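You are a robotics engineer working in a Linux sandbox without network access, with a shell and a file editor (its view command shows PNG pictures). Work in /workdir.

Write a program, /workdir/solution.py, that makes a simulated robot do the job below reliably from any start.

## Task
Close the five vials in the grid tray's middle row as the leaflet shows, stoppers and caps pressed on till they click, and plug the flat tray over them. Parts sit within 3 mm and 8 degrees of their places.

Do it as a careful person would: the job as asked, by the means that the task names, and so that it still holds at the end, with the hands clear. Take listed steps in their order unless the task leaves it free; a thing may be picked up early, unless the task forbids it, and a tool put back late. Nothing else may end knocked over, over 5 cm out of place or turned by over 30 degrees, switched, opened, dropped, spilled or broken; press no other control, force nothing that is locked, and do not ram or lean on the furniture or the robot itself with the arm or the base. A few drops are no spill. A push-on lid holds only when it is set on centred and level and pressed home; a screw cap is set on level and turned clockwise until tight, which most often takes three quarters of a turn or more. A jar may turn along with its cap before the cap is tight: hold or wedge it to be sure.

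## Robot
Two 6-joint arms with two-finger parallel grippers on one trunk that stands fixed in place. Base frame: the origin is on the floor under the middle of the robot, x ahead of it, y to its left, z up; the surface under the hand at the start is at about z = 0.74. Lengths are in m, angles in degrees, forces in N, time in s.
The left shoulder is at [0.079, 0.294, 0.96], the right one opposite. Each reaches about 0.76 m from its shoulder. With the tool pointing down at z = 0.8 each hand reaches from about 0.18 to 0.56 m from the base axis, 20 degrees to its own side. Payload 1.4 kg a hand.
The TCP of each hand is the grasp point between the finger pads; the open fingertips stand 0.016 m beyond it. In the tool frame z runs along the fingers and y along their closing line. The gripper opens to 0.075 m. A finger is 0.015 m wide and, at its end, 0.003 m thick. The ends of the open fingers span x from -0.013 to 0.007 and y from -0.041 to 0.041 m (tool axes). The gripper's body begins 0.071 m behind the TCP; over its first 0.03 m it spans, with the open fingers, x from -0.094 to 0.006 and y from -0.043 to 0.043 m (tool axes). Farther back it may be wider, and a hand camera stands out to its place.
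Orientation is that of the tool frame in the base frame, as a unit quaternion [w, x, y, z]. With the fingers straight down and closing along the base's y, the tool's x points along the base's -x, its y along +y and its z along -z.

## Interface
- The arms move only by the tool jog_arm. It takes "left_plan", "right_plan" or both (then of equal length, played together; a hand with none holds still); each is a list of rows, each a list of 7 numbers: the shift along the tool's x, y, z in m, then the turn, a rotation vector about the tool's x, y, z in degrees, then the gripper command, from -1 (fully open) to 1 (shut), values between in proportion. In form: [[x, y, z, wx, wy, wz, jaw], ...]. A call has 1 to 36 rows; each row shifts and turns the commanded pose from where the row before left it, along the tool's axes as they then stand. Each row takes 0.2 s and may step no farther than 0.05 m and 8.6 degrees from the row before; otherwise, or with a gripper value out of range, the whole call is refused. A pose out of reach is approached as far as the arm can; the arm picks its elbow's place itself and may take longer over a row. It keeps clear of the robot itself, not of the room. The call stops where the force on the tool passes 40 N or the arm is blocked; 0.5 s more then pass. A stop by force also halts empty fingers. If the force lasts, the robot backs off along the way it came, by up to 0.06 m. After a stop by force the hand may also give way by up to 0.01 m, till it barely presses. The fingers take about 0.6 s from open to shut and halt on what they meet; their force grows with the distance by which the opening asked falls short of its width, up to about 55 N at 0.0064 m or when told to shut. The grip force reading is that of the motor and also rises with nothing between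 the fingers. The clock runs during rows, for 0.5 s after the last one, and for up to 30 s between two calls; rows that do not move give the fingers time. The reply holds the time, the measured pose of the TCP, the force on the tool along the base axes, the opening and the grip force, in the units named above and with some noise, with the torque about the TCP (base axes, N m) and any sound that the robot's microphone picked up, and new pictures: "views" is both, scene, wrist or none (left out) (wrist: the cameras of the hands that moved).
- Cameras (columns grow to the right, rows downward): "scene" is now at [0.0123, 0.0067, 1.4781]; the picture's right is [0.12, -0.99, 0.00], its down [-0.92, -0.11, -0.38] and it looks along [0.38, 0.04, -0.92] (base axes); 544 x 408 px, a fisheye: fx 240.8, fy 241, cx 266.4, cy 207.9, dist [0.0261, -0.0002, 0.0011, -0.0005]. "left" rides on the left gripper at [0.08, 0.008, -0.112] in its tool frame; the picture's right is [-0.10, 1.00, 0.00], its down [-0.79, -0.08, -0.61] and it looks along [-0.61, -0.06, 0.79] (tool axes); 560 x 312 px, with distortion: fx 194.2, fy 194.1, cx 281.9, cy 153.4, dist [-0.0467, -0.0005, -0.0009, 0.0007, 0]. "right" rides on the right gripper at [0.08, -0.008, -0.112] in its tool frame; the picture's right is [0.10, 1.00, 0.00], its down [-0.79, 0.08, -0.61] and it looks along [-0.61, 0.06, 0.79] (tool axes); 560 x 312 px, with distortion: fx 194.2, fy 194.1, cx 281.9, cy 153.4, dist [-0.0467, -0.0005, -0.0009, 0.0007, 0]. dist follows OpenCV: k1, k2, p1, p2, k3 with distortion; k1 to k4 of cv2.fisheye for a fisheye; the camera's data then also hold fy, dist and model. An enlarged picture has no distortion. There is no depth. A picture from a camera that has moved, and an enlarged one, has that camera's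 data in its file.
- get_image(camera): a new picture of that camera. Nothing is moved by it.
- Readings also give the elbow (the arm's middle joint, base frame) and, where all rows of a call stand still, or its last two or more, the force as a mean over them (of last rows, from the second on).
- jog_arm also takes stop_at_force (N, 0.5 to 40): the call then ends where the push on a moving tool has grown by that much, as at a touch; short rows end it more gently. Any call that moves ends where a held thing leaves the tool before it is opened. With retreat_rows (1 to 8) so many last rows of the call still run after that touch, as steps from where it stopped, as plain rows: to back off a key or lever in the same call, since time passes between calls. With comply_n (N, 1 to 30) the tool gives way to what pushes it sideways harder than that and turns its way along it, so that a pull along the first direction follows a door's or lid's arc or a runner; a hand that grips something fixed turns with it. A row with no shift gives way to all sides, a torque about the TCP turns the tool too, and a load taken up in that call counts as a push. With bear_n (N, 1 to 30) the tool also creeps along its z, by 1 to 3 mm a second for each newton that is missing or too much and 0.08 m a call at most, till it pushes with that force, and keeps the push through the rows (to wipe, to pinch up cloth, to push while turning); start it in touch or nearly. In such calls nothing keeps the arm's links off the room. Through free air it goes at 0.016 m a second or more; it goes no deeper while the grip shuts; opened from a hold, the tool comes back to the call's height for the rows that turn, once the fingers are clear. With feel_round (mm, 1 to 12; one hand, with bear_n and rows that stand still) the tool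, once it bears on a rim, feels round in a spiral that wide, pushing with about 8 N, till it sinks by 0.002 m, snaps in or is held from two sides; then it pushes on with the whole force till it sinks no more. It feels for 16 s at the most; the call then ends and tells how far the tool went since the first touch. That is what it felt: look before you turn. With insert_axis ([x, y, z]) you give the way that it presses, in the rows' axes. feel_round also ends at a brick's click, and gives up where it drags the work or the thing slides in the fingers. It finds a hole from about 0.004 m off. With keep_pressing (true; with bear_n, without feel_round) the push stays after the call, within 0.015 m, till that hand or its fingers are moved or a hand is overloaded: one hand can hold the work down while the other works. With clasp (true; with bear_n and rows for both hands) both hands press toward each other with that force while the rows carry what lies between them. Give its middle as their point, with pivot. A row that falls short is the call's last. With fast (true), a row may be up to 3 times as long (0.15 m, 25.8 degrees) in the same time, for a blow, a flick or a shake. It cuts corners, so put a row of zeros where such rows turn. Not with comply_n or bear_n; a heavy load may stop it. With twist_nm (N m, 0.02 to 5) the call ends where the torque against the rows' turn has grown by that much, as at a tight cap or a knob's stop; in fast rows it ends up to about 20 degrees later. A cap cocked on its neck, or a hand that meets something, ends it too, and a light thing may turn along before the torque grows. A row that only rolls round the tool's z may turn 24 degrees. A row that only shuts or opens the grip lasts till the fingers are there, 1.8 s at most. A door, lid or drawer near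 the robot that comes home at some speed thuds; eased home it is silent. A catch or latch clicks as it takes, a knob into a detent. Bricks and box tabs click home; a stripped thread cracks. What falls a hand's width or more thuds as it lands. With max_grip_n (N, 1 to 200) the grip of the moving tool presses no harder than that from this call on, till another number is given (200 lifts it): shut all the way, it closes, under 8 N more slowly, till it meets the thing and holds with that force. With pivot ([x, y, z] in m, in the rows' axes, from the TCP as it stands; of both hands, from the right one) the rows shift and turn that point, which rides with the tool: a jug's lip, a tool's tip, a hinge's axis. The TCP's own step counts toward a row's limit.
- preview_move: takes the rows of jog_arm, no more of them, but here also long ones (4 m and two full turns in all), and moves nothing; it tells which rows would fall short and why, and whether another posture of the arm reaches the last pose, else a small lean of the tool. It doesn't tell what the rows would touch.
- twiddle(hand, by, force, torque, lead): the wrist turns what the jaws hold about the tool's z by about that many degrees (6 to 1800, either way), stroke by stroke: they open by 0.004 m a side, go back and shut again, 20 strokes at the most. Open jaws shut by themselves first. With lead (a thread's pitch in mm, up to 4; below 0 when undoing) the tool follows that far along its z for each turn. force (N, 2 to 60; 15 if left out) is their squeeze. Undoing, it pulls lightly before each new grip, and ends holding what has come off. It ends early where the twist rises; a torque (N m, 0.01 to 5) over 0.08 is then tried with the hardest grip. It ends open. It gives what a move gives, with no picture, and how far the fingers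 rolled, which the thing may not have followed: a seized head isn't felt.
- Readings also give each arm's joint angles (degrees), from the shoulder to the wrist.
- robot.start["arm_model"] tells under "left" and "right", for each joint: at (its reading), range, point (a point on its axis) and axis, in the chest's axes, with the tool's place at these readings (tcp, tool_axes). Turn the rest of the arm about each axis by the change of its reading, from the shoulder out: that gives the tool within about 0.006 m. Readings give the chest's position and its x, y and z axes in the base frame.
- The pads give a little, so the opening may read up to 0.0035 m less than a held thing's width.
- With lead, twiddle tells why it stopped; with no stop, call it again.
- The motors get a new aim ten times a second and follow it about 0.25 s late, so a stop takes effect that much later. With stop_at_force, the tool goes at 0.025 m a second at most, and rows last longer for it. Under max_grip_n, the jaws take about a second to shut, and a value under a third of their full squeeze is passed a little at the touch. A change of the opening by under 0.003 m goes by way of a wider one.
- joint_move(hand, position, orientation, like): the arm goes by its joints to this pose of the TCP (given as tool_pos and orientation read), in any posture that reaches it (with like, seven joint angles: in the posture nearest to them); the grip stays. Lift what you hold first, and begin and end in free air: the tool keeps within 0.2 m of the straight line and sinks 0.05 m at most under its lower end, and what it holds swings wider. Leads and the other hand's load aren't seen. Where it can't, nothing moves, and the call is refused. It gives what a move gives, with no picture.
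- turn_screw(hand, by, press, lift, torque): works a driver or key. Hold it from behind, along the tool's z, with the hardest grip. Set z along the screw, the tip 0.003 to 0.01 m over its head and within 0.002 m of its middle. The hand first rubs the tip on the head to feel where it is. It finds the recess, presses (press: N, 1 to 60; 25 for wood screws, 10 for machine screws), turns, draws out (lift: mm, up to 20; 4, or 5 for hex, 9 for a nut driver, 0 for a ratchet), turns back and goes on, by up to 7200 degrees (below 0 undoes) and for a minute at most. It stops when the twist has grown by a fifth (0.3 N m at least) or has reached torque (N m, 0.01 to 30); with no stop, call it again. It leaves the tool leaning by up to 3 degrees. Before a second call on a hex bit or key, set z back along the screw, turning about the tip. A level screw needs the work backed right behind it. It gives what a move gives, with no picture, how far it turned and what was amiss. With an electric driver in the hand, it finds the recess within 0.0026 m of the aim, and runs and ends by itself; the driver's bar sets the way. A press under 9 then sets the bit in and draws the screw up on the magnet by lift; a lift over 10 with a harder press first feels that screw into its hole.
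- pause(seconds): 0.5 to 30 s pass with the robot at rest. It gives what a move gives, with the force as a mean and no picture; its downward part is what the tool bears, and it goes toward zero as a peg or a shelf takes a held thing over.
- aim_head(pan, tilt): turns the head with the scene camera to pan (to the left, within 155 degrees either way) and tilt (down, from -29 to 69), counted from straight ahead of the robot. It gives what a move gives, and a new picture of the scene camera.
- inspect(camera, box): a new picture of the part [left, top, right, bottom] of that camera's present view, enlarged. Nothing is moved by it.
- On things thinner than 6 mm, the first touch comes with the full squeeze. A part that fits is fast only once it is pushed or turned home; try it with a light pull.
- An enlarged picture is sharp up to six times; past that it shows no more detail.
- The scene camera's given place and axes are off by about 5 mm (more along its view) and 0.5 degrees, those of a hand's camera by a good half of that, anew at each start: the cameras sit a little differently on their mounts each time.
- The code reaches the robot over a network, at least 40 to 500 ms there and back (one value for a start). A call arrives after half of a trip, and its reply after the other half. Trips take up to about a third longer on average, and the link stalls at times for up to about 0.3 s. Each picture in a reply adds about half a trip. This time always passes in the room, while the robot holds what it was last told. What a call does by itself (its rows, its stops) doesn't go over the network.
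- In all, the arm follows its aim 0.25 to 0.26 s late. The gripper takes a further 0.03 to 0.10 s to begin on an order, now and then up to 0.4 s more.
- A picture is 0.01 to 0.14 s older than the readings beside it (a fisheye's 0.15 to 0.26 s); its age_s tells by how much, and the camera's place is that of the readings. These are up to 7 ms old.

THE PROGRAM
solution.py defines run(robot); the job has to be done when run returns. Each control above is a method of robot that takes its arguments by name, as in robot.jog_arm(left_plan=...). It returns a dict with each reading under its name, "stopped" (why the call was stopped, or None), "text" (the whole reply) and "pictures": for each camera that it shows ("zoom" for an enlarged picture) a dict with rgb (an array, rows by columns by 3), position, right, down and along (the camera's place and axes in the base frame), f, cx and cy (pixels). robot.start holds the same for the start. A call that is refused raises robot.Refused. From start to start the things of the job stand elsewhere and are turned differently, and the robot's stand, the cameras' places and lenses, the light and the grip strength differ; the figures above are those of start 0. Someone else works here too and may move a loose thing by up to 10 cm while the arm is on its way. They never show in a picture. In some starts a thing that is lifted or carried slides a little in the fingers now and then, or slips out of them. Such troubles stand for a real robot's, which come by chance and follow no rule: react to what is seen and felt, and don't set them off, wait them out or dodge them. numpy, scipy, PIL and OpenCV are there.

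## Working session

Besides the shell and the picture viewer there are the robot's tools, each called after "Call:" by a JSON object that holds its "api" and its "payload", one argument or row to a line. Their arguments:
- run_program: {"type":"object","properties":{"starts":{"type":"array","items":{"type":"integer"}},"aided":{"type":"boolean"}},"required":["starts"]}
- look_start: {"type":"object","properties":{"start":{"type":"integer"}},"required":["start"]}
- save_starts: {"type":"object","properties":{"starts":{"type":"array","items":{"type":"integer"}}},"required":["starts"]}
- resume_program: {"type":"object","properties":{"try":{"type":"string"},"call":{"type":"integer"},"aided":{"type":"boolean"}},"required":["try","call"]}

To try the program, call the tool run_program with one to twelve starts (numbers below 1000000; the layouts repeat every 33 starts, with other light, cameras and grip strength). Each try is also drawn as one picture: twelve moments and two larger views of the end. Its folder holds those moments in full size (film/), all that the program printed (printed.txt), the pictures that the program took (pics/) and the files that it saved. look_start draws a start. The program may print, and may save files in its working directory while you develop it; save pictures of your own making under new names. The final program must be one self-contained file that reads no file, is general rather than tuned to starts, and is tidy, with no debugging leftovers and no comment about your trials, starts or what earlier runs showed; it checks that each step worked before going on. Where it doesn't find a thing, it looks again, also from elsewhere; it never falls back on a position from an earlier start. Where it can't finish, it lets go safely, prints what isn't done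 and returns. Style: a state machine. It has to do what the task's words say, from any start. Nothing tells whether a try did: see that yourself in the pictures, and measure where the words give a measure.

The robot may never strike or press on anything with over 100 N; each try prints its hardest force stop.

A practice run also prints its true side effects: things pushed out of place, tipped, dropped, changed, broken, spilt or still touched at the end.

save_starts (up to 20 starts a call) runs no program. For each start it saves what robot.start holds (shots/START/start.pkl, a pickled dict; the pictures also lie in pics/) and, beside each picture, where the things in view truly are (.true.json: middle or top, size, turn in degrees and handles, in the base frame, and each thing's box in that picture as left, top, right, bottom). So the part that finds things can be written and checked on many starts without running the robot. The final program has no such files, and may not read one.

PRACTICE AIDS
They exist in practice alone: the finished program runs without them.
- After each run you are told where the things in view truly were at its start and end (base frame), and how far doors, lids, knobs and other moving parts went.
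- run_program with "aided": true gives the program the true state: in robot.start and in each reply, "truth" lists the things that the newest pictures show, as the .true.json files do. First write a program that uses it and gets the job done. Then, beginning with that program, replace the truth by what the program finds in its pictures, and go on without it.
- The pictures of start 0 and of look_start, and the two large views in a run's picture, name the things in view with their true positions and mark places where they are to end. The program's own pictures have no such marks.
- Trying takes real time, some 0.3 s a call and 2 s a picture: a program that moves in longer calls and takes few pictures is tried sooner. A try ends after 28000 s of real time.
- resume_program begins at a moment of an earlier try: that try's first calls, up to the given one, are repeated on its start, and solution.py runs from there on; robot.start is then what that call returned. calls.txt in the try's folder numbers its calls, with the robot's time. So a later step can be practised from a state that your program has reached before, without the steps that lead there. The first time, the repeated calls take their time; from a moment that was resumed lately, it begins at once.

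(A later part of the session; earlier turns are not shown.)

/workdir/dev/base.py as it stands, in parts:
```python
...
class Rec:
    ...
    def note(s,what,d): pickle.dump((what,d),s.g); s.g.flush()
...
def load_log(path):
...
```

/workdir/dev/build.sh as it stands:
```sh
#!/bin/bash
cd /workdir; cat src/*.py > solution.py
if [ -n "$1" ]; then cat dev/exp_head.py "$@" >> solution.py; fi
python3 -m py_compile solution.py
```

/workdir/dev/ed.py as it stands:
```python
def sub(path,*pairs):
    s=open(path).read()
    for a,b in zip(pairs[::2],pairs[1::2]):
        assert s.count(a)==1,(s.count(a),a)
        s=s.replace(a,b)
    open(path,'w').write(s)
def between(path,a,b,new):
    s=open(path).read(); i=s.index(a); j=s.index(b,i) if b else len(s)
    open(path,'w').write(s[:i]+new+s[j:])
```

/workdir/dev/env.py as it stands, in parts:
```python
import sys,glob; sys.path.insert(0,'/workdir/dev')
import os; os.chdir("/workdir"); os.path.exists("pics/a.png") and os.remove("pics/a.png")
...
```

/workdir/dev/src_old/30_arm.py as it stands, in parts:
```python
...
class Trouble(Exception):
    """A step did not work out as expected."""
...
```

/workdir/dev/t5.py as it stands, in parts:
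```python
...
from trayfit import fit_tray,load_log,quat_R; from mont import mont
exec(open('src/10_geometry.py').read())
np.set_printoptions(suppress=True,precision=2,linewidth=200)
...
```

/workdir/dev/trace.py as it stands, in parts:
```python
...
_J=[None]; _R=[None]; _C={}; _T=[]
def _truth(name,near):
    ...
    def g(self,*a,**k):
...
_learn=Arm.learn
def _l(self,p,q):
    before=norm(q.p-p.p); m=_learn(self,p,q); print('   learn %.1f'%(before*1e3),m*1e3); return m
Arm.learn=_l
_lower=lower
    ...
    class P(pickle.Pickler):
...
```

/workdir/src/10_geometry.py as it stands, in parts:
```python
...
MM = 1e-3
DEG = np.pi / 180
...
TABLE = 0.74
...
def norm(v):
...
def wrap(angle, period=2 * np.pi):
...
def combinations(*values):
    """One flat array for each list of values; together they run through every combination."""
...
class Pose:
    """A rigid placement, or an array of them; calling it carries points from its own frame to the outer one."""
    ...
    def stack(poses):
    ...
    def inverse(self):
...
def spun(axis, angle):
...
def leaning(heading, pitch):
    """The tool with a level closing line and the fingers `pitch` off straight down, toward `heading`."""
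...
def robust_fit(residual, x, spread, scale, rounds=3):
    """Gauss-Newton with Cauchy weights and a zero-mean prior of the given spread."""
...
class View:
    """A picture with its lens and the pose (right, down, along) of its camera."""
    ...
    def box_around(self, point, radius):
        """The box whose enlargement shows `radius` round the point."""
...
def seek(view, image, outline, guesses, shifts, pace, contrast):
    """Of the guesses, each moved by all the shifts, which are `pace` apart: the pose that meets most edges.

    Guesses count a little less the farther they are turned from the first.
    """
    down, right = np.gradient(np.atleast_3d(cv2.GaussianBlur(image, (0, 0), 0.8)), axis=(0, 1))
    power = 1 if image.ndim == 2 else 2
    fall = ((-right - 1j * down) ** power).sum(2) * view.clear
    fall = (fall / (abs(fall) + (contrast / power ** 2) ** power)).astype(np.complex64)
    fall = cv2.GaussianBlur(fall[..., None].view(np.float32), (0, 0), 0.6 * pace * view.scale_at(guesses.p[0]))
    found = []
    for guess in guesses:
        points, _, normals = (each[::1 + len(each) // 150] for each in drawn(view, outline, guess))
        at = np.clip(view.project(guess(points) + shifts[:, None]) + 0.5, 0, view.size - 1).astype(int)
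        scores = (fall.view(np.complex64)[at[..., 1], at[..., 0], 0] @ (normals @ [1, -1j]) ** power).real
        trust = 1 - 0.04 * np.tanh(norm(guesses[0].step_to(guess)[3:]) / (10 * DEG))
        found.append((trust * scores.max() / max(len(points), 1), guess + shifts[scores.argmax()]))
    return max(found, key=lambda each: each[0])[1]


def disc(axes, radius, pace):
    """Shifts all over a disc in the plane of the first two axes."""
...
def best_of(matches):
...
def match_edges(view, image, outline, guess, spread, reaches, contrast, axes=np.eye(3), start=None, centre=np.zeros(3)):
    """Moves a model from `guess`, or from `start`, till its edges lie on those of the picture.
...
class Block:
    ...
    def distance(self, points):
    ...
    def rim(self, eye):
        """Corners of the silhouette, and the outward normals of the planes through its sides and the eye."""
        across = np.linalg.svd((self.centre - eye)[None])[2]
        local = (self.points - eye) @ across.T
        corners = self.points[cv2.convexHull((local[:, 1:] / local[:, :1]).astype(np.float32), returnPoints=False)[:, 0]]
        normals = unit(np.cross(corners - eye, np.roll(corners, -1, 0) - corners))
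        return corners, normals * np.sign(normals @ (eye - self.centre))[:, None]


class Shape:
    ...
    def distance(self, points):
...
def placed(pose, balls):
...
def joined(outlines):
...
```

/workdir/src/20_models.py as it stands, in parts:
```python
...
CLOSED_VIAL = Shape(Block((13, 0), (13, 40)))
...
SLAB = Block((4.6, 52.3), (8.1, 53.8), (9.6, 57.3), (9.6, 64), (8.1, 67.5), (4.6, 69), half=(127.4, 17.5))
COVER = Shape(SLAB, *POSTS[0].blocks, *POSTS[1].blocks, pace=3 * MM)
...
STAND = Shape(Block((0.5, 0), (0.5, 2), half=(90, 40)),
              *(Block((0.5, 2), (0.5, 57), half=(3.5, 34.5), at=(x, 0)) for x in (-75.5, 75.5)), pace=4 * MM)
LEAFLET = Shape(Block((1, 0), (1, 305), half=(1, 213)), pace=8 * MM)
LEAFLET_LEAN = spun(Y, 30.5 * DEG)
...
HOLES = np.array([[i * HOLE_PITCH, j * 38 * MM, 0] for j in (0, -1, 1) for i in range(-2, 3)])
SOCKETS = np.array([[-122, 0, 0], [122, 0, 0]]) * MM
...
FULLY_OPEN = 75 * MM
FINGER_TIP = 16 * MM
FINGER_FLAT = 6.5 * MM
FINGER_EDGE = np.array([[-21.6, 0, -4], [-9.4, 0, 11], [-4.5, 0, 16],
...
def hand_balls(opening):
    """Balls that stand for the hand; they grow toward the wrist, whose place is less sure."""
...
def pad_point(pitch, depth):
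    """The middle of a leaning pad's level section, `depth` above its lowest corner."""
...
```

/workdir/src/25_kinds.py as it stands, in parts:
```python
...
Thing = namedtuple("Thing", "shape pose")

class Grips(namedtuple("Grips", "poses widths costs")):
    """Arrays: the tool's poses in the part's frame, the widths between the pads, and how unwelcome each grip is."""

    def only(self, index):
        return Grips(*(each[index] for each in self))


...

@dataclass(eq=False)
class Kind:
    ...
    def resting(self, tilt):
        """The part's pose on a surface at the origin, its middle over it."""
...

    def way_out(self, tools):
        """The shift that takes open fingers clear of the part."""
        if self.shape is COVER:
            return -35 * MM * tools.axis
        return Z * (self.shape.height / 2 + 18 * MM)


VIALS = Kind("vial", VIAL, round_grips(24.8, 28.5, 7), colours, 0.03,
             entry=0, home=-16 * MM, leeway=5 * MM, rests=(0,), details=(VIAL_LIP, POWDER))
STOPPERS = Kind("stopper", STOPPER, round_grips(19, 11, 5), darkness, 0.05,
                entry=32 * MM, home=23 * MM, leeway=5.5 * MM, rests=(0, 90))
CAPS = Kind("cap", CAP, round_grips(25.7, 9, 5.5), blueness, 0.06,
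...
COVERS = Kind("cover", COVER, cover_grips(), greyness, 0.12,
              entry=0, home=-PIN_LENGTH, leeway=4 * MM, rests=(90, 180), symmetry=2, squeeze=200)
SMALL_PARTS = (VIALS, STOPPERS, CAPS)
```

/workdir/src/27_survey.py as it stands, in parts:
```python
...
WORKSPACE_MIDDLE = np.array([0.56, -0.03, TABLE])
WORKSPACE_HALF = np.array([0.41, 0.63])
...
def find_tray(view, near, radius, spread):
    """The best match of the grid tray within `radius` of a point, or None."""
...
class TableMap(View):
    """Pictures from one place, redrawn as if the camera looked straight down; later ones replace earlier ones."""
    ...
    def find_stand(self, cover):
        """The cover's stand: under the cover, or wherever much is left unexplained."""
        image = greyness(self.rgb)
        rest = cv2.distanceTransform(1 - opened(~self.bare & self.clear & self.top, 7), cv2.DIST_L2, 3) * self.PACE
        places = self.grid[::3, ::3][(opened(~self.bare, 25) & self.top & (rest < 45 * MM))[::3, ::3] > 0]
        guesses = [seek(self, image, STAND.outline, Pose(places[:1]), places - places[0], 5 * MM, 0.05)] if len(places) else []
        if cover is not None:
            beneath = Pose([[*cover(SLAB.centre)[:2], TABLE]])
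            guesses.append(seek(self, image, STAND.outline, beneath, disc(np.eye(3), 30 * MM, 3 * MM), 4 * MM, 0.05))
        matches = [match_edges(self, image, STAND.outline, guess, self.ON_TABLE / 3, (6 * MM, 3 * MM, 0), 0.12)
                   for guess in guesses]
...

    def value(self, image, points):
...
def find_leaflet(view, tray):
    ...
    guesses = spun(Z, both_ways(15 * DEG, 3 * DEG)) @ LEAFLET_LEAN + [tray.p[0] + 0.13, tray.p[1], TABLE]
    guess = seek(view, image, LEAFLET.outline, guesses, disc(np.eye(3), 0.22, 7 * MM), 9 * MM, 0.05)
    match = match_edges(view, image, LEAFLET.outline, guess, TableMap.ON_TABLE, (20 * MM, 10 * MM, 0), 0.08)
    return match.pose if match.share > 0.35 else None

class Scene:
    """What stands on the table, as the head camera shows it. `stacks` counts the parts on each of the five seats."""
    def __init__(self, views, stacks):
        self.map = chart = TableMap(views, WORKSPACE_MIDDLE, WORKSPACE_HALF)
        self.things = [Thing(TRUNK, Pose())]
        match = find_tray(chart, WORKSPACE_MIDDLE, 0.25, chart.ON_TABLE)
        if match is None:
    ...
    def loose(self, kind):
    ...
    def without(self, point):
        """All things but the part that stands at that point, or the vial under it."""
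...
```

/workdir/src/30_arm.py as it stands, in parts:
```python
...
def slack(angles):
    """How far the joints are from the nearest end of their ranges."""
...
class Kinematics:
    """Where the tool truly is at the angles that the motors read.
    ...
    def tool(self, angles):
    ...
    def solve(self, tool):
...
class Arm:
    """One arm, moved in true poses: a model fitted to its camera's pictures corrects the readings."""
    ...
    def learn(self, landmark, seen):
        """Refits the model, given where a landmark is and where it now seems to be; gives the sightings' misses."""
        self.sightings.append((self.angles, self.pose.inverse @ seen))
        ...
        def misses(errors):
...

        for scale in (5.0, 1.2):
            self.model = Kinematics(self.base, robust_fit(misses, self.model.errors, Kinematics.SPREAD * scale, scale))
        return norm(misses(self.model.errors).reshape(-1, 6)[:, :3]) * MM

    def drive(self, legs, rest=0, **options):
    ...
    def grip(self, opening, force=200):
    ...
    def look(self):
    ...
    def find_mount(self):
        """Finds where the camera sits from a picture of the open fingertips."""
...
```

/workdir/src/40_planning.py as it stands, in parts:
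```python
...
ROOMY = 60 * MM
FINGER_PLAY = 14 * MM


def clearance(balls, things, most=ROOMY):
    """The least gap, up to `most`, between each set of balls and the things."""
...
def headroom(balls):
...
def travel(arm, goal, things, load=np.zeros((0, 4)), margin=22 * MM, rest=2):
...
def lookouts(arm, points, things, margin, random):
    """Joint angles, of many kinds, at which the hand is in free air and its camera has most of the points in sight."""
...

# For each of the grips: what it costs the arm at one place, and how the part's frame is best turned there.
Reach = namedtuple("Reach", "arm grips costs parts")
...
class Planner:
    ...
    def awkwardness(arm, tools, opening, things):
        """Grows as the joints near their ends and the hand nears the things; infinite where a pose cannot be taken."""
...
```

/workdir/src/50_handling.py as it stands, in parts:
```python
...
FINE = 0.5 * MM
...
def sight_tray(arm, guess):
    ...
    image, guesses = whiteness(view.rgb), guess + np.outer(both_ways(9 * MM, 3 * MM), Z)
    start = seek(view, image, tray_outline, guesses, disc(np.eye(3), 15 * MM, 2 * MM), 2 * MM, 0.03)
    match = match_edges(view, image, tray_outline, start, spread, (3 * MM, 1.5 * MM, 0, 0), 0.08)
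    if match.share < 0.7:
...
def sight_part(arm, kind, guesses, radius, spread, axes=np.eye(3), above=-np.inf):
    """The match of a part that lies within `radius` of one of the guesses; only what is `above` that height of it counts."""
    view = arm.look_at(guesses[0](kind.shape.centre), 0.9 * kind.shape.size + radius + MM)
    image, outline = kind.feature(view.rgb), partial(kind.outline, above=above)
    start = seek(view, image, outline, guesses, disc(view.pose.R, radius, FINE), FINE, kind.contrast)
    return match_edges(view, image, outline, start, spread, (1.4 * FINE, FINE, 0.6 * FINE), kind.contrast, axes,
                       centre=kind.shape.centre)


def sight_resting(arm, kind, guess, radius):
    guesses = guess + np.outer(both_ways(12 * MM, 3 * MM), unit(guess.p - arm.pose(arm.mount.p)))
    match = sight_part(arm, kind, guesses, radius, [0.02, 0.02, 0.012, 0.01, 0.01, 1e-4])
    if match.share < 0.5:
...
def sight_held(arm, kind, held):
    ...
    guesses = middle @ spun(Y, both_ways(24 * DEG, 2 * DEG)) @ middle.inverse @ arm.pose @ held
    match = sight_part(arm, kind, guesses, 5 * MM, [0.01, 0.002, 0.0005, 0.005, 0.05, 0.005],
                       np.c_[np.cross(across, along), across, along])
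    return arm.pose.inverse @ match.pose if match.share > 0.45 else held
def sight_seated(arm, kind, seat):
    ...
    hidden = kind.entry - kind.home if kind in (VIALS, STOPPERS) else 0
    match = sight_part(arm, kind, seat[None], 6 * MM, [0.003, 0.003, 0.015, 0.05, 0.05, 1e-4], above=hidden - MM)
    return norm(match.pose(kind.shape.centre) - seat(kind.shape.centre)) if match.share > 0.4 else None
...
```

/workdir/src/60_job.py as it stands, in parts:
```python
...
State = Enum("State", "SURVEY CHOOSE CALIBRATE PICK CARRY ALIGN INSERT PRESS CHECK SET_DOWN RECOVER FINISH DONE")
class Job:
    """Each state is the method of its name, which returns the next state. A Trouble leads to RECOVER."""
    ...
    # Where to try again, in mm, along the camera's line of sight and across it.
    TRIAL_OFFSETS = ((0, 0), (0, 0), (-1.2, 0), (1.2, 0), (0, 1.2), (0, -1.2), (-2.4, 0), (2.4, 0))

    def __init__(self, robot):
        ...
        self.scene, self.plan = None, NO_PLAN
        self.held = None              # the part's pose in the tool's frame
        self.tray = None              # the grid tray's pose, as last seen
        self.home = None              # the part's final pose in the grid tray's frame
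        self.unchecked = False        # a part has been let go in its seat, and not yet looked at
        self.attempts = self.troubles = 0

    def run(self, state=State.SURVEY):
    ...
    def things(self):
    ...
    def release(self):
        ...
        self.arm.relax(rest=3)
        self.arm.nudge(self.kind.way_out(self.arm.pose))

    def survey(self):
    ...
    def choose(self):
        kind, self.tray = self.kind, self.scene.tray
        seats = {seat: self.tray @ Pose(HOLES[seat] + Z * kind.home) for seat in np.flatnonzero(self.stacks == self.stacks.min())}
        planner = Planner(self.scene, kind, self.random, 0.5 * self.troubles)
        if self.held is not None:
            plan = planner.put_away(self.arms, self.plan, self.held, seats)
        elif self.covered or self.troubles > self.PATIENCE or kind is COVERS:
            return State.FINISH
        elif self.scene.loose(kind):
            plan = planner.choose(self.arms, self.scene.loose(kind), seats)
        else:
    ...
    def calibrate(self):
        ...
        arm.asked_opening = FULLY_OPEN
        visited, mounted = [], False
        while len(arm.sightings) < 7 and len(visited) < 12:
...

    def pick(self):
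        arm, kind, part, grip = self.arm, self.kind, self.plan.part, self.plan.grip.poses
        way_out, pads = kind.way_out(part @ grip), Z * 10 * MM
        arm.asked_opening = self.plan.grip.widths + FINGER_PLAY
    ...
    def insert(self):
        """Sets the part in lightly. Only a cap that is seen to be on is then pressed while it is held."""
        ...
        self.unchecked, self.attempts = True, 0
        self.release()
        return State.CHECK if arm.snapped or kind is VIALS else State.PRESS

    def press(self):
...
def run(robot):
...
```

View /workdir/pics/a.png

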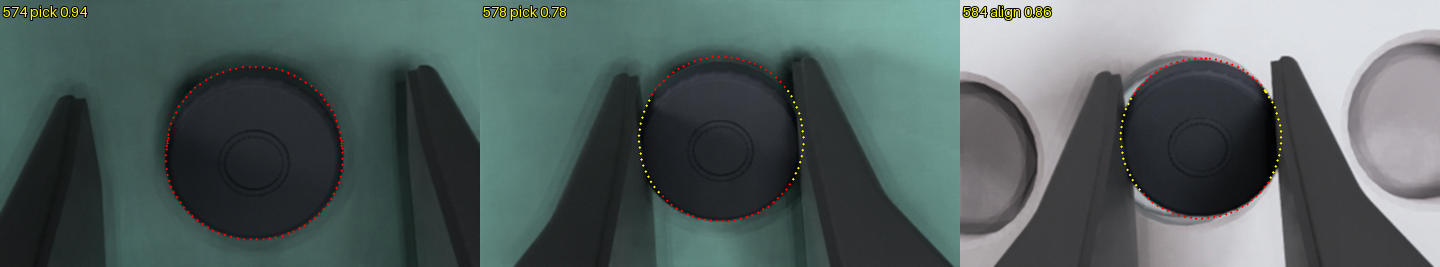

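```bash
cd /workdir && cat dev/e_res.py; python3 - <<'E'
import pickle
s=pickle.load(open('/workdir/shots/0/start.pkl','rb')); print(s['arm_model']['left']['range'])
E
cat > /tmp/e.py <<'E'
import sys; sys.path.insert(0,'/workdir/dev')
from ed import *
sub('src/10_geometry.py','''    """Of the guesses, each moved by all the shifts, which are `pace` apart: the pose that meets most edges.
''','''    """The guesses, best first, each moved by that one of the shifts, `pace` apart, at which it meets most edges.
''','''    return max(found, key=lambda each: each[0])[1]''','''    return [pose for _, pose in sorted(found, key=lambda each: -each[0])]''',
'''        across = np.linalg.svd((self.centre - eye)[None])[2]''','''        across = np.linalg.svd((eye.clip(self.points.min(0), self.points.max(0)) - eye)[None])[2]''')
sub('src/27_survey.py','''        guesses = [seek(self, image, STAND.outline, Pose(places[:1]), places - places[0], 5 * MM, 0.05)] if len(places) else []''','''        guesses = seek(self, image, STAND.outline, Pose(places[:1]), places - places[0], 5 * MM, 0.05) if len(places) else []''',
'''guesses.append(seek(self, image, STAND.outline, beneath, disc(np.eye(3), 30 * MM, 3 * MM), 4 * MM, 0.05))''','''guesses += seek(self, image, STAND.outline, beneath, disc(np.eye(3), 30 * MM, 3 * MM), 4 * MM, 0.05)''',
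'9 * MM, 0.05)\n','9 * MM, 0.05)[0]\n')
sub('src/50_handling.py','2 * MM, 0.03)\n','2 * MM, 0.03)[0]\n','''    start = seek(view, image, outline, guesses, disc(view.pose.R, radius, FINE), FINE, kind.contrast)
    return match_edges(view, image, outline, start, spread, (1.4 * FINE, FINE, 0.6 * FINE), kind.contrast, axes,
                       centre=kind.shape.centre)
''','''    starts = seek(view, image, outline, guesses, disc(view.pose.R, radius, FINE), FINE, kind.contrast)
    return (match_edges(view, image, outline, start, spread, (1.4 * FINE, FINE, 0.6 * FINE), kind.contrast, axes,
                        centre=kind.shape.centre) for start in starts)
''','''"""The match of a part that lies within `radius` of one of the guesses; only what is `above` that height of it counts."""''','''"""Matches of a part within `radius` of each guess, the likeliest first; only what is `above` that height counts."""''',
'''    match = sight_part(arm, kind, guesses, radius, [0.02, 0.02, 0.012, 0.01, 0.01, 1e-4])''','''    match = best_of(sight_part(arm, kind, guesses, radius, [0.02, 0.02, 0.012, 0.01, 0.01, 1e-4]))''',
'''    match = sight_part(arm, kind, guesses, 5 * MM, [0.01, 0.002, 0.0005, 0.005, 0.05, 0.005],
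                       np.c_[np.cross(across, along), across, along])''','''    match = next(sight_part(arm, kind, guesses, 5 * MM, [0.01, 0.002, 0.0005, 0.005, 0.05, 0.005],
                            np.c_[np.cross(across, along), across, along]))''',
'''sight_part(arm, kind, seat[None], 6 * MM, [0.003, 0.003, 0.015, 0.05, 0.05, 1e-4], above=hidden - MM)''','''next(sight_part(arm, kind, seat[None], 6 * MM, [0.003, 0.003, 0.015, 0.05, 0.05, 1e-4], above=hidden - MM))''')
between('src/25_kinds.py','class Grips','@dataclass','''class Grips(namedtuple("Grips", "poses widths costs exits")):
    """Arrays: the tool's poses in the part's frame, the widths between the pads, how unwelcome each grip is,
    and the shifts, in the tool's frame, that take the open fingers off the part."""

    @staticmethod
    def of(poses, width, costs, way_off=0 * X):
        return Grips(poses, np.full(len(poses), width), np.zeros(len(poses)) + costs, way_off @ poses.R)

    def only(self, index):
        return Grips(*(each[index] for each in self))

    def __add__(self, other):
        return Grips(Pose.stack([self.poses, other.poses]), *joined([self[1:], other[1:]]))


def pinching(heading, pitch, depth):
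    """Leaning poses of the tool whose pads reach `depth` below the origin."""
    pitches, index = np.unique(np.clip(wrap(pitch, np.pi), -30 * DEG, 50 * DEG), return_inverse=True)
    return leaning(heading, pitch) @ Pose(-np.array([pad_point(each, depth) for each in pitches])[index])


def round_grips(width, height, depth):
    """Grips across a round part, at every slant to its axis; at some 25 degrees the camera shows it best."""
    slants = np.r_[-180:180:5, 42.5, 47.5] * DEG
    costs = np.minimum(((slants - 25 * DEG) / np.where(slants > 25 * DEG, 35 * DEG, 20 * DEG)) ** 2, 2)
    return Grips.of(pinching(0, slants, depth * MM) + Z * height * MM, width * MM, costs)


def cover_grips():
    """Grips on the rim, as one holds a plate; on a post, to turn it over; and across it, from either face."""
    along, depth, angle, roll = combinations(np.arange(-99, 100, 11) * MM, np.array([11, 15]) * MM,
                                             np.arange(20, 161, 10) * DEG, [-np.pi / 2, np.pi / 2])
    tips = np.c_[along, depth - 27 * MM, np.full(len(along), SLAB.centre[2])]
    grips = Grips.of(leaning(angle, np.pi / 2) @ spun(Z, roll) @ Pose([-MM, 0, -FINGER_TIP]) + tips, 16.5 * MM,
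                     (along / (70 * MM)) ** 2 + 0.5 * (depth < 13 * MM), -35 * MM * Y)
    heading, pitch = combinations(np.arange(0, 360, 15) * DEG, np.arange(-30, 61, 10) * DEG)
    grips += Grips.of(spun(X, np.pi) @ pinching(heading, pitch, 14 * MM) + (SOCKETS[0] + Z * 27 * MM), 12 * MM,
                      1 + 0.3 * np.cos(heading) ** 2, -52 * MM * Z)
    along, pitch = combinations(np.arange(-60, 61, 15) * MM, np.arange(-30, 61, 5) * DEG)
    for face, depth in ((Pose(), 10 * MM), (spun(X, np.pi), 5 * MM)):
        grips += Grips.of(face @ pinching(0, pitch, depth) + (SLAB.centre + np.outer(along, X)), 54 * MM,
                          (along / (40 * MM)) ** 2, face(35 * MM * Z))
    free = grips.poses.inverse(COVER.points)[..., 2].min(1) > -0.13
    for width in np.unique(grips.widths):
        balls = placed(grips.poses, hand_balls(width + FINGER_PLAY))
        free &= (grips.widths != width) | ((COVER.distance(balls[..., :3]) - balls[..., 3]).min(1) > 0)
    return grips.only(free)


''')
between('src/25_kinds.py','    def way_out','VIALS =','''    def way_out(self, tools, exits):
        """The shift that takes open fingers clear of the part: straight up, where the grip has no exit of its own."""
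        return (tools.R @ exits[..., None])[..., 0] if exits.any() else Z * (self.shape.height / 2 + 18 * MM)


''')
sub('src/25_kinds.py','leeway=5.5 * MM','leeway=6.5 * MM','rests=(90, 180)','rests=(64, 90, 180)')
sub('src/20_models.py','FINGER_TIP = 16 * MM\n','FINGER_PLAY = 14 * MM\nFINGER_TIP = 16 * MM\n')
sub('src/40_planning.py','FINGER_PLAY = 14 * MM\n','')
between('src/40_planning.py','# For each of the grips',None,'''def awkwardness(arm, tools, targets, opening, things):
    """Grows as the joints near their ends, as the hand nears the things, and where these hide the targets from
    its camera; infinite where a pose cannot be taken."""
    costs, hand = np.full(len(tools), np.inf), hand_balls(opening)
    angles = arm.model.solve(tools)
    able = np.flatnonzero(slack(angles) > 0)
    balls = arm.model.balls(angles[able], hand)
    able, balls = able[headroom(balls) > 0], balls[headroom(balls) > 0]
    gaps = np.minimum(clearance(balls, things, 25 * MM), headroom(balls[:, np.flatnonzero(hand[:, 2] < -30 * MM)]))
    able, gaps = able[gaps > 0], gaps[gaps > 0]
    sight = np.linspace(tools[able](arm.mount.p), targets[able], 20, axis=1)[:, 2:-2]
    costs[able] = (6 * np.exp(-gaps / (5 * MM)) + 3 * np.exp(-slack(angles[able]) / (8 * DEG))
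                   + 8 * (clearance(np.insert(sight, 3, 4 * MM, axis=2), things, MM) < 0))
    return costs


# A pose of a part, in a seat or not (None). For each arm and grip: the cost, and the best of the part's like poses.
Stop = namedtuple("Stop", "seat costs parts")
# Who takes the part, from where and how; then where it goes.
Plan = namedtuple("Plan", "cost arm part grip target seat")
NO_PLAN = Plan(np.inf, None, None, None, None, None)


class Planner:
    """Chooses arm and grip for parts of one kind, by way of the table where no single grip will do."""
    EASY = 7.0

    def __init__(self, scene, kind, arms, troubles, regrips):
        self.scene, self.kind, self.arms, self.grips = scene, kind, arms, kind.grips
        self.random, self.noise, self.regrip_cost = np.random.default_rng(troubles), 0.5 * troubles, 3.0 + regrips

    def stop(self, pose, things, seat=None):
        grips, parts = self.grips, pose @ self.kind.turns
        tools = parts[None] @ grips.poses[:, None]
        tips, way_out = tools(FINGER_TIP * Z), self.kind.way_out(tools, grips.exits[:, None])
        costs = self.noise * self.random.random((len(self.arms), len(grips.poses), len(parts)))
        for (arm, own), each, width in itertools.product(zip(self.arms, costs), (tools, tools + way_out), np.unique(grips.widths)):
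            some = np.isfinite(own) & (grips.widths == width)[:, None]
            own[some] += awkwardness(arm, each[some], tips[some], width + FINGER_PLAY, things) / 2
        return Stop(seat, costs.min(2), parts[costs.argmin(2)])

    def leg(self, take, give, onward=0.0):
        """The best plan in which one arm keeps one grip."""
        costs = take.costs + self.grips.costs + give.costs + onward
        best = arm, grip = np.unravel_index(costs.argmin(), costs.shape)
        return Plan(costs[best], self.arms[arm], take.parts[best], self.grips.only(grip), give.parts[best], give.seat)

    def free_places(self, things):
        """Random poses in which the part could lie on the table; for the cover, also poses on its stand."""
        count, chart, rests = 3000, self.scene.map, Pose.stack([self.kind.resting(tilt) for tilt in self.kind.rests])
        poses = spun(Z, self.random.uniform(0, 2 * np.pi, count)) @ rests[self.random.integers(len(rests), size=count)]
        poses += self.random.uniform([0.25, -0.4, TABLE], [0.62, 0.4, TABLE], (count, 3))
        balls = placed(poses, self.kind.shape.balls)
        on_table = chart.value(cv2.erode(chart.top, np.ones((41, 41))), balls[..., :3] * [1, 1, 0] + Z * TABLE).all(1)
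        stands = [pose @ COVER_ON_STAND for shape, pose in things if shape is STAND and self.kind is COVERS]
        return [*poses[on_table][clearance(balls[on_table], things, 20 * MM) >= 20 * MM][:60],
                *(pose @ Pose(X * self.random.uniform(-15, 15) * MM) for pose in stands)]

    def by_the_table(self, plan, take, give, things):
        """The given plan or, if that is awkward and they are better, the first of several legs."""
        stops = []
        for patience in range(5):
            if plan.cost < self.EASY + 2.5 * patience:
                break
            stops += [self.stop(pose, things) for pose in self.free_places(things)]
            costs, onward = np.reshape([stop.costs for stop in stops], (-1, *give.costs.shape)), give.costs
            for _ in range(3):
                values = (costs + self.grips.costs + onward).min((1, 2)) + self.regrip_cost
                onward = np.minimum(onward, (costs + values[:, None, None]).min(0, initial=np.inf))
            plan = min([plan, *map(partial(self.leg, take), stops, values)], key=lambda each: each.cost)
        return plan

    def choose(self, parts, seats):
        """The next move, given the loose parts' poses and a dict of the seats that wait for one."""
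        takes = [self.stop(pose, self.scene.without(pose.p)) for pose in parts]
        gives = [self.stop(pose, self.scene.without(pose.p), seat) for seat, pose in seats.items()]
        plans = [[self.leg(take, give) for give in gives] for take in takes]
        costs = np.array([[plan.cost for plan in row] for row in plans]).clip(0, 2 * self.EASY)
        costs += [[min(take.costs.min(), 20) / 100] for take in takes]
        part, seat = min(zip(*linear_sum_assignment(costs)), key=costs.__getitem__)
        return self.by_the_table(plans[part][seat], takes[part], gives[seat], self.scene.without(parts[part].p))

    def put_away(self, arm, grip, seats):
        """Where to set down the part that the arm holds with that grip."""
        self.grips += grip.only(None)
        take = Stop(None, np.full((len(self.arms), len(self.grips.poses)), np.inf), None)
        take.costs[self.arms.index(arm), -1] = 0
        seat, pose = next(iter(seats.items()))
        give = self.stop(pose, self.scene.without(pose.p), seat)
        return self.by_the_table(NO_PLAN, take._replace(parts=give.parts), give, self.scene.things)
''')
sub('src/20_models.py','LEAFLET = Shape','COVER_ON_STAND = Pose(4.7 * MM * Z)\nLEAFLET = Shape')
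sub('src/60_job.py','((0, 0), (0, 0), (-1.2, 0), (1.2, 0), (0, 1.2), (0, -1.2), (-2.4, 0), (2.4, 0))','((-0.5, 0), (-0.5, 0), (-1.6, 0), (0.7, 0), (-0.5, 1.2), (-0.5, -1.2), (-2.8, 0), (1.8, 0))',
'Planner(self.scene, kind, self.random, 0.5 * self.troubles)','Planner(self.scene, kind, self.arms, self.troubles, self.regrips)',
'planner.put_away(self.arms, self.plan, self.held, seats)','planner.put_away(self.arm, self.plan.grip._replace(poses=self.held.inverse), seats)',
'planner.choose(self.arms, self.scene','planner.choose(self.scene','self.attempts = self.troubles = 0','self.attempts = self.troubles = self.regrips = 0','        self.troubles = 0\n','        self.troubles = self.regrips = 0\n',
'self.kind.way_out(self.arm.pose)','self.kind.way_out(self.arm.pose, self.plan.grip.exits)','kind.way_out(part @ grip)','kind.way_out(part @ grip, self.plan.grip.exits)',
'''        self.held = None
        self.arm.asked_opening''','''        self.scene.things.append(Thing(self.kind.shape, self.arm.pose @ self.held))
        self.held = None
        self.arm.asked_opening''','''        self.release()
        return State.SURVEY''','''        self.release()
        self.regrips += 1
        return State.SURVEY''')
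E
python3 /tmp/e.py
cat > dev/t11.py <<'E'
"""offline planner: t11.py s|c RUNS  (s: all small parts from the first survey; c: the cover)"""
from env import *
import time,pickle
from multiprocessing import Pool
class R: pass
def surveys(L):
    return [[View(L[i][2]['pictures']['scene'])]+[View(r['pictures']['zoom']) for n,k,r in L[i+1:i+7]] for i in range(len(L)) if L[i][0]=='aim_head' and L[i+1][0]=='inspect' and i<20]
def gname(g): return {165:'rim',120:'post',540:'width'}[round(g.widths*1e4)]
def one(run):
    L=load_log('runs/'+run.split('/')[-1]); R.start=L[0][2]; o=[]
    S=Scene(surveys(L)[0],np.zeros(5)); A=[Arm(R,h) for h in ('left','right')]
    o.append(f'{run.split("/")[-1]} tray {S.tray.p[:2]*1e3}')
    for kind in SMALL_PARTS:
        seats={i:S.tray@Pose(HOLES[i]+Z*kind.home) for i in range(5)}; out=[]; t0=time.time(); n=0
        while seats and 's' in sys.argv[1] and n<4:
            p=Planner(S,kind,A,0,n).choose(S.loose(kind),seats)
            if not np.isfinite(p.cost): out.append('NONE'); break
            out.append(f'{p.arm.side[0]}{p.seat}:{p.cost:.1f}/{180-p.grip.poses.tilt/DEG:.0f}')
            S.things=S.without(p.part.p)
            if p.seat is None: S.things.append(Thing(kind.shape,p.target)); n+=1
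            else:
                del seats[p.seat]; n=0
                if kind is VIALS: S.things.append(Thing(CLOSED_VIAL,S.tray@Pose(HOLES[p.seat])))
        S.things=[t for t in S.things if t.shape is not kind.shape]
        if out: o.append(' '.join(['   ',kind.name,*out,str(round(time.time()-t0,1))]))
    if 'c' in sys.argv[1]:
        S.things=[t for t in S.things if t.shape is not CLOSED_VIAL]+[Thing(CLOSED_VIAL,S.tray@Pose(h)) for h in HOLES[:5]]
        for i in range(4):
            t0=time.time(); p=Planner(S,COVERS,A,0,i).choose(S.loose(COVERS),{0:S.tray@Pose(Z*COVERS.home)})
            if not np.isfinite(p.cost): o.append(f'    cover NONE {S.loose(COVERS)[0].tilt/DEG:.0f}'); break
            q=lambda t:' '.join(str(int(x)) for x in p.arm.model.solve(t@p.grip.poses)/DEG)
            o.append(f'    {p.arm.side[0]} {p.cost:.1f} {p.part.tilt/DEG:.0f}->{p.target.tilt/DEG:.0f} {gname(p.grip)} {p.grip.poses(Z*.012)[0]*1e3:.0f} [{q(p.part)}] [{q(p.target)}] {time.time()-t0:.0f}s')
            if p.seat is not None: break
            S.things=S.without(p.part.p)+[Thing(COVER,p.target)]
    return '\n'.join(o)
if __name__=='__main__':
    with Pool(2) as P:
        for r in P.imap(one,sys.argv[2:]): print(r,flush=True)
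E
time OMP_NUM_THREADS=1 OPENBLAS_NUM_THREADS=1 python3 dev/t11.py c runs/005_start*
```

```text
import pickle
def show(a,tag=''):
    r=a.reply; print(tag,r['t'],a.read.p*1e3,'F',a.force,'w',a.opening,r['stopped'] or '',[l for l in r['text'].split('\n') if not l.startswith(('t:','left_','right_','chest','head pan')) and 'allow a turn' not in l] or '')
def tr(a):
    r=a.robot.get_image(camera=a.side); print('   TRUTH',[(t['name'][-7:],t['centre'],t['tilt']) for t in r['truth'] if norm(np.array(t['centre'])-a.read.p)<0.06])
def resumed(robot,run,side):
    now=robot.start; robot=Rec(robot); robot.start=pickle.load(open(f'/workdir/runs/{run}/log.pkl','rb'))[2]
    a=Arm(robot,side); a.take(now); a.aim=a.read; a.asked_opening=0
    return robot,a
[[-148.0, 173.0], [-88.0, 118.0], [0.0, 0.0], [2.0, 175.0], [-88.0, 88.0], [2.0, 178.0], [-118.0, 118.0]]
005_start0 tray [512.5 -28.9]
    r 10.5 180->90 post -122 [4 50 -6 51 -49 98] [44 56 -4 23 38 110] 11s
    l 2.6 90->0 rim 67 [-2 47 -11 52 0 -30] [-59 76 -10 -66 57 90] 0s
005_start1 tray [565.1 -22.5]
    r 4.9 90->64 rim 2 [-10 53 -15 12 16 -19] [50 37 22 -17 6 -43] 5s
    l 5.9 64->0 rim 77 [-45 28 30 -2 2 51] [-51 74 -5 -70 31 90] 0s
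005_start10 tray [634.  -71.5]
    l 8.6 3->90 rim 80 [-57 96 -51 -49 -6 89] [6 45 12 36 -39 -81] 5s
    l 2.2 90->0 rim 65 [-23 40 1 46 0 66] [-46 86 -36 -52 50 -90] 0s
005_start14 tray [597.6 -17.4]
    l 6.3 4->0 rim 65 [-43 91 -39 -58 -41 -90] [-44 73 -2 -72 44 -89] 0s
005_start16 tray [646.7   5.5]
    r 5.9 90->0 rim -99 [14 66 -47 50 -8 22] [47 84 -31 -54 -61 89] 0s
005_start2 tray [613.2  18. ]
    r 7.3 4->90 rim -13 [-17 72 0 -68 57 83] [12 52 -13 56 50 -98] 6s
    r 8.3 90->0 rim -99 [17 46 -11 54 -20 90] [48 80 -21 -60 -28 -90] 6s
005_start3 tray [610.3  69. ]
    r 11.4 7->0 width 2 [1 58 -26 17 33 -41] [14 42 3 -2 -10 10] 11s
    l 8.6 0->0 rim 90 [-38 75 -2 -74 -41 90] [-47 83 -28 -56 59 90] 6s
005_start4 tray [534.1  63.5]
    r 0.9 1->0 width -12 [9 24 45 -36 -10 5] [25 62 -35 33 49 -54] 0s
005_start5 tray [479.7  58.7]
    r 0.2 4->0 width 2 [12 23 34 -9 -10 7] [33 51 -21 32 31 -46] 0s
005_start7 tray [528.7  76.5]
    r 0.4 1->0 width -12 [5 27 34 -21 -3 2] [29 58 -29 27 40 -45] 0s
005_start8 tray [610.1  76.5]
    r 6.7 180->90 post -120 [8 51 -2 6 54 -50] [35 41 21 37 -31 -40] 6s
    r 1.4 90->0 rim 21 [3 45 -6 50 0 10] [48 81 -23 -59 -47 -90] 0s
005_start9 tray [510.5 -90.6]
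    r 10.9 164->180 post -122 [-6 54 -16 22 -38 46] [57 51 -15 30 -21 42] 13s
    l 11.6 180->90 post -122 [-65 47 1 10 42 -49] [-44 46 22 51 27 38] 12s
    l 1.8 90->0 rim 22 [-7 25 27 16 2 -7] [-59 75 -9 -68 49 90] 0s
real	1m3.603s
user	1m42.555s
sys	0m1.621s
```

```bash
cd /workdir && cat > /tmp/e.py <<'E'
import sys; sys.path.insert(0,'/workdir/dev')
from ed import *
sub('src/60_job.py','''        seats = {seat: self.tray @ Pose(HOLES[seat] + Z * kind.home) for seat in np.flatnonzero(self.stacks == self.stacks.min())}
''','''        waiting = [2] if kind is COVERS else np.flatnonzero(self.stacks == self.stacks.min())
        seats = {seat: self.tray @ Pose(HOLES[seat] + Z * kind.home) for seat in waiting}
''',' or kind is COVERS:\n',':\n')
between('src/60_job.py','        visited, mounted = [], False','    def pick(','''        arm.sightings, visited, mounted = [], [], False
        while len(arm.sightings) < 7 and len(visited) < 12:
            margin = 55 * MM if len(arm.sightings) < 3 else 35 * MM
            options = lookouts(arm, tray(HOLES), self.things, margin, self.random)
            novelty = norm(options[:, None] - visited).min(1) if visited else -norm(options - options.mean(0))
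            visited.append(options[novelty.argmax()])
            travel(arm, arm.model.tool(visited[-1]), self.things, margin=margin, rest=5)
            mounted = mounted or arm.find_mount()
            match = find_tray(arm.look(), tray.p, 0.05, [0.05] * 3 + [0.1] * 3)
            if mounted and match:
                arm.learn(tray, match.pose)
        self.survey()
        if len(arm.sightings) < 5 or norm(self.scene.tray(SOCKETS) - tray(SOCKETS)).max() > 3 * MM:
            raise Trouble(f"the {arm.side} hand has too few views of the grid tray where it now is")
        arm.calibrated = True
        return State.CHOOSE

''')
sub('src/30_arm.py','''where it now seems to be; gives the sightings' misses."""''','''where it now seems to be."""''',
'''        for scale in (5.0, 1.2):
            self.model = Kinematics(self.base, robust_fit(misses, self.model.errors, Kinematics.SPREAD * scale, scale))
        return norm(misses(self.model.errors).reshape(-1, 6)[:, :3]) * MM
''','''        errors = self.model.errors
        for scale in (5.0, 1.2):
            errors = robust_fit(misses, errors, Kinematics.SPREAD * scale, scale)
        if norm(misses(errors).reshape(-1, 6)[:, :3]).max() > 10 or norm(errors[17:19]) > 30 * MM:
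            raise Trouble(f"the {self.side} hand's views of the grid tray do not agree")
        self.model = Kinematics(self.base, errors)
''')
between('dev/trace.py','def _l(self','Arm.learn=_l','''def _l(self,p,q):
    before=norm(q.p-p.p); f=self.pose.inverse@q; _learn(self,p,q); print('   learn %.1f %.1f'%(before*1e3,norm((self.pose@f).p-p.p)*1e3))
''')
E
python3 /tmp/e.py
cat > dev/c1.py <<'E'
def setup(job):
    job.stacks[:]=3; return State.SURVEY
def _snap(arm,tag,guess):
    R=_R[0]; v=arm.look(); n=R.n; t=_truth('cover tray',guess.p)
    h=View(_whole[0]); R.inspect(camera='scene',box=h.box_around(guess(COVER.centre),0.17)); t=_truth('cover tray',guess.p) or t
    R.note('snap',dict(n=n,tag=tag,cam=(v.pose.p,v.pose.R),tool=(v.tool.p,v.tool.R),guess=(guess.p,guess.R),opening=arm.opening,side=arm.side,tray=(_J[0].tray.p,_J[0].tray.R),scene_tray=(_J[0].scene.tray.p,_J[0].scene.tray.R),angles=arm.angles,errors=arm.model.errors,width=_J[0].plan.grip.widths))
    print('    #%d snap'%n,tag,guess(COVER.centre)*1e3,'%.1f'%(guess.tilt/DEG),t and (t['centre'],t.get('tilt'),t.get('yaw')),'F',arm.force,'w %.1f'%(arm.opening*1e3))
_whole=[None]; _S=Scene.__init__
def _si(self,views,stacks):
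    _whole[0]=_R[0].get_image(camera='scene')['pictures']['scene']; _S(self,views,stacks)
Scene.__init__=_si
def sight_resting(arm,kind,guess,radius): _snap(arm,'rest',guess); return guess
def sight_held(arm,kind,held):
    held=_J[0].plan.grip.poses.inverse; _snap(arm,'held',arm.pose@held); return held
_st=sight_tray
def sight_tray(arm,guess):
    try: t=_st(arm,guess); return t if norm(t.p-guess.p)<.012 else guess
    except Trouble: return guess
_br=Job.bring
def _b(self,tool): _br(self,tool); _snap(self.arm,'brought',self.arm.pose@self.held)
Job.bring=_b
_ins=Job.insert
def _i(self):
    s=_ins(self)
    if s is State.ALIGN and self.attempts<2: return s
    _snap(self.arm,'end',self.seat); return State.DONE
Job.insert=_i
Job.PATIENCE=1
E
dev/build.sh dev/trace.py dev/c1.py && python3 dev/smoke.py 019_start7 30 | cut -c1-200 | tail -8
```

```text
#0 t=0 SURVEY cover [3 3 3 3 3]Traceback (most recent call last):
  File "/workdir/dev/smoke.py", line 19, in <module>
    try: g['run'](R())
         ~~~~~~~~^^^^^
  File "/workdir/solution.py", line 1623, in run
    _J[0].run(st); print(' '*3000+'\nEND',_J[0].stacks,_J[0].covered,{k:v for k,v in _C.items() if k in ('pick','insert','press','set_down')},*_T[:8],sep='; ')
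    ~~~~~~~~~^^^^
  File "/workdir/solution.py", line 1320, in run
    state = getattr(self, state.name.lower())()
  File "/workdir/solution.py", line 1576, in g
    try: r=f(self,*a,**k)
           ~^^^^^^^^^^^^^
  File "/workdir/solution.py", line 1385, in survey
    self.scene = Scene([whole] + tiles, self.stacks)
                 ~~~~~^^^^^^^^^^^^^^^^^^^^^^^^^^^^^^
  File "/workdir/solution.py", line 1633, in _si
    _whole[0]=_R[0].get_image(camera='scene')['pictures']['scene']; _S(self,views,stacks)
              ~~~~~~~~~~~~~~~~~~~~~~~~~~~~~~~~~~~~~~~~~~~^^^^^^^^^
KeyError: 'scene'
```

```bash
cd /workdir && python3 - <<'E'
import sys; sys.path.insert(0,'/workdir/dev')
from ed import *
sub('src/27_survey.py','''        self.map = chart = TableMap(views, WORKSPACE_MIDDLE, WORKSPACE_HALF)
''','''        self.map = chart = TableMap(views, WORKSPACE_MIDDLE, WORKSPACE_HALF)
        self.overview = views[0]
''')
between('dev/c1.py','_whole=[None]','def sight_resting','')
sub('dev/c1.py','h=View(_whole[0])','h=_J[0].scene.overview')
E
dev/build.sh dev/trace.py dev/c1.py && python3 dev/smoke.py 019_start7 30 | cut -c1-200 | tail -8; python3 -c "
import sys; sys.path.insert(0,'dev')
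from base import *
print([t for t in load_log('runs/005_start9')[0][2]['truth'] if 'cover' in t['name']])"
```

```text
#0 t=0 SURVEY cover [3 3 3 3 3]
   seen [5, 5, 5, 1] tray [528.5  76.4 768. ] 86.8
#9 t=10 CHOOSE cover [3 3 3 3 3]
   plan right seat 2 cost 0.4 part [ 539.7 -261.2  744. ] tilt 1 slant 50 [-21.4   0.   65.9] [  6.  28.  34. -22.  -3.   3.] [ 29.  58. -30.  27.  41. -46.]
#9 t=10 CALIBRATE cover [3 3 3 3 3]
[{'name': 'flat white cover tray', 'centre': [0.48, -0.452, 0.781], 'size': [0.274, 0.054, 0.069], 'yaw': 10.0, 'tilt': 164, 'foot_top_z': [0.74, 0.821]}]Traceback (most recent call last):
  File "/workdir/dev/smoke.py", line 19, in <module>
    try: g['run'](R())
         ~~~~~~~~^^^^^
  File "/workdir/solution.py", line 1624, in run
    _J[0].run(st); print(' '*3000+'\nEND',_J[0].stacks,_J[0].covered,{k:v for k,v in _C.items() if k in ('pick','insert','press','set_down')},*_T[:8],sep='; ')
    ~~~~~~~~~^^^^
  File "/workdir/solution.py", line 1321, in run
    state = getattr(self, state.name.lower())()
  File "/workdir/solution.py", line 1577, in g
    try: r=f(self,*a,**k)
           ~^^^^^^^^^^^^^
  File "/workdir/solution.py", line 1421, in calibrate
    match = find_tray(arm.look(), tray.p, 0.05, [0.05] * 3 + [0.1] * 3)
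                      ~~~~~~~~^^
  File "/workdir/solution.py", line 1039, in look
    return self.as_view(self.robot.get_image(camera=self.side)["pictures"][self.side])
                        ~~~~~~~~~~~~~~~~~~~~~~~~~~~~~~~~~~~~~~~~~~~~~~~~~~^^^^^^^^^^^
KeyError: 'right'
```

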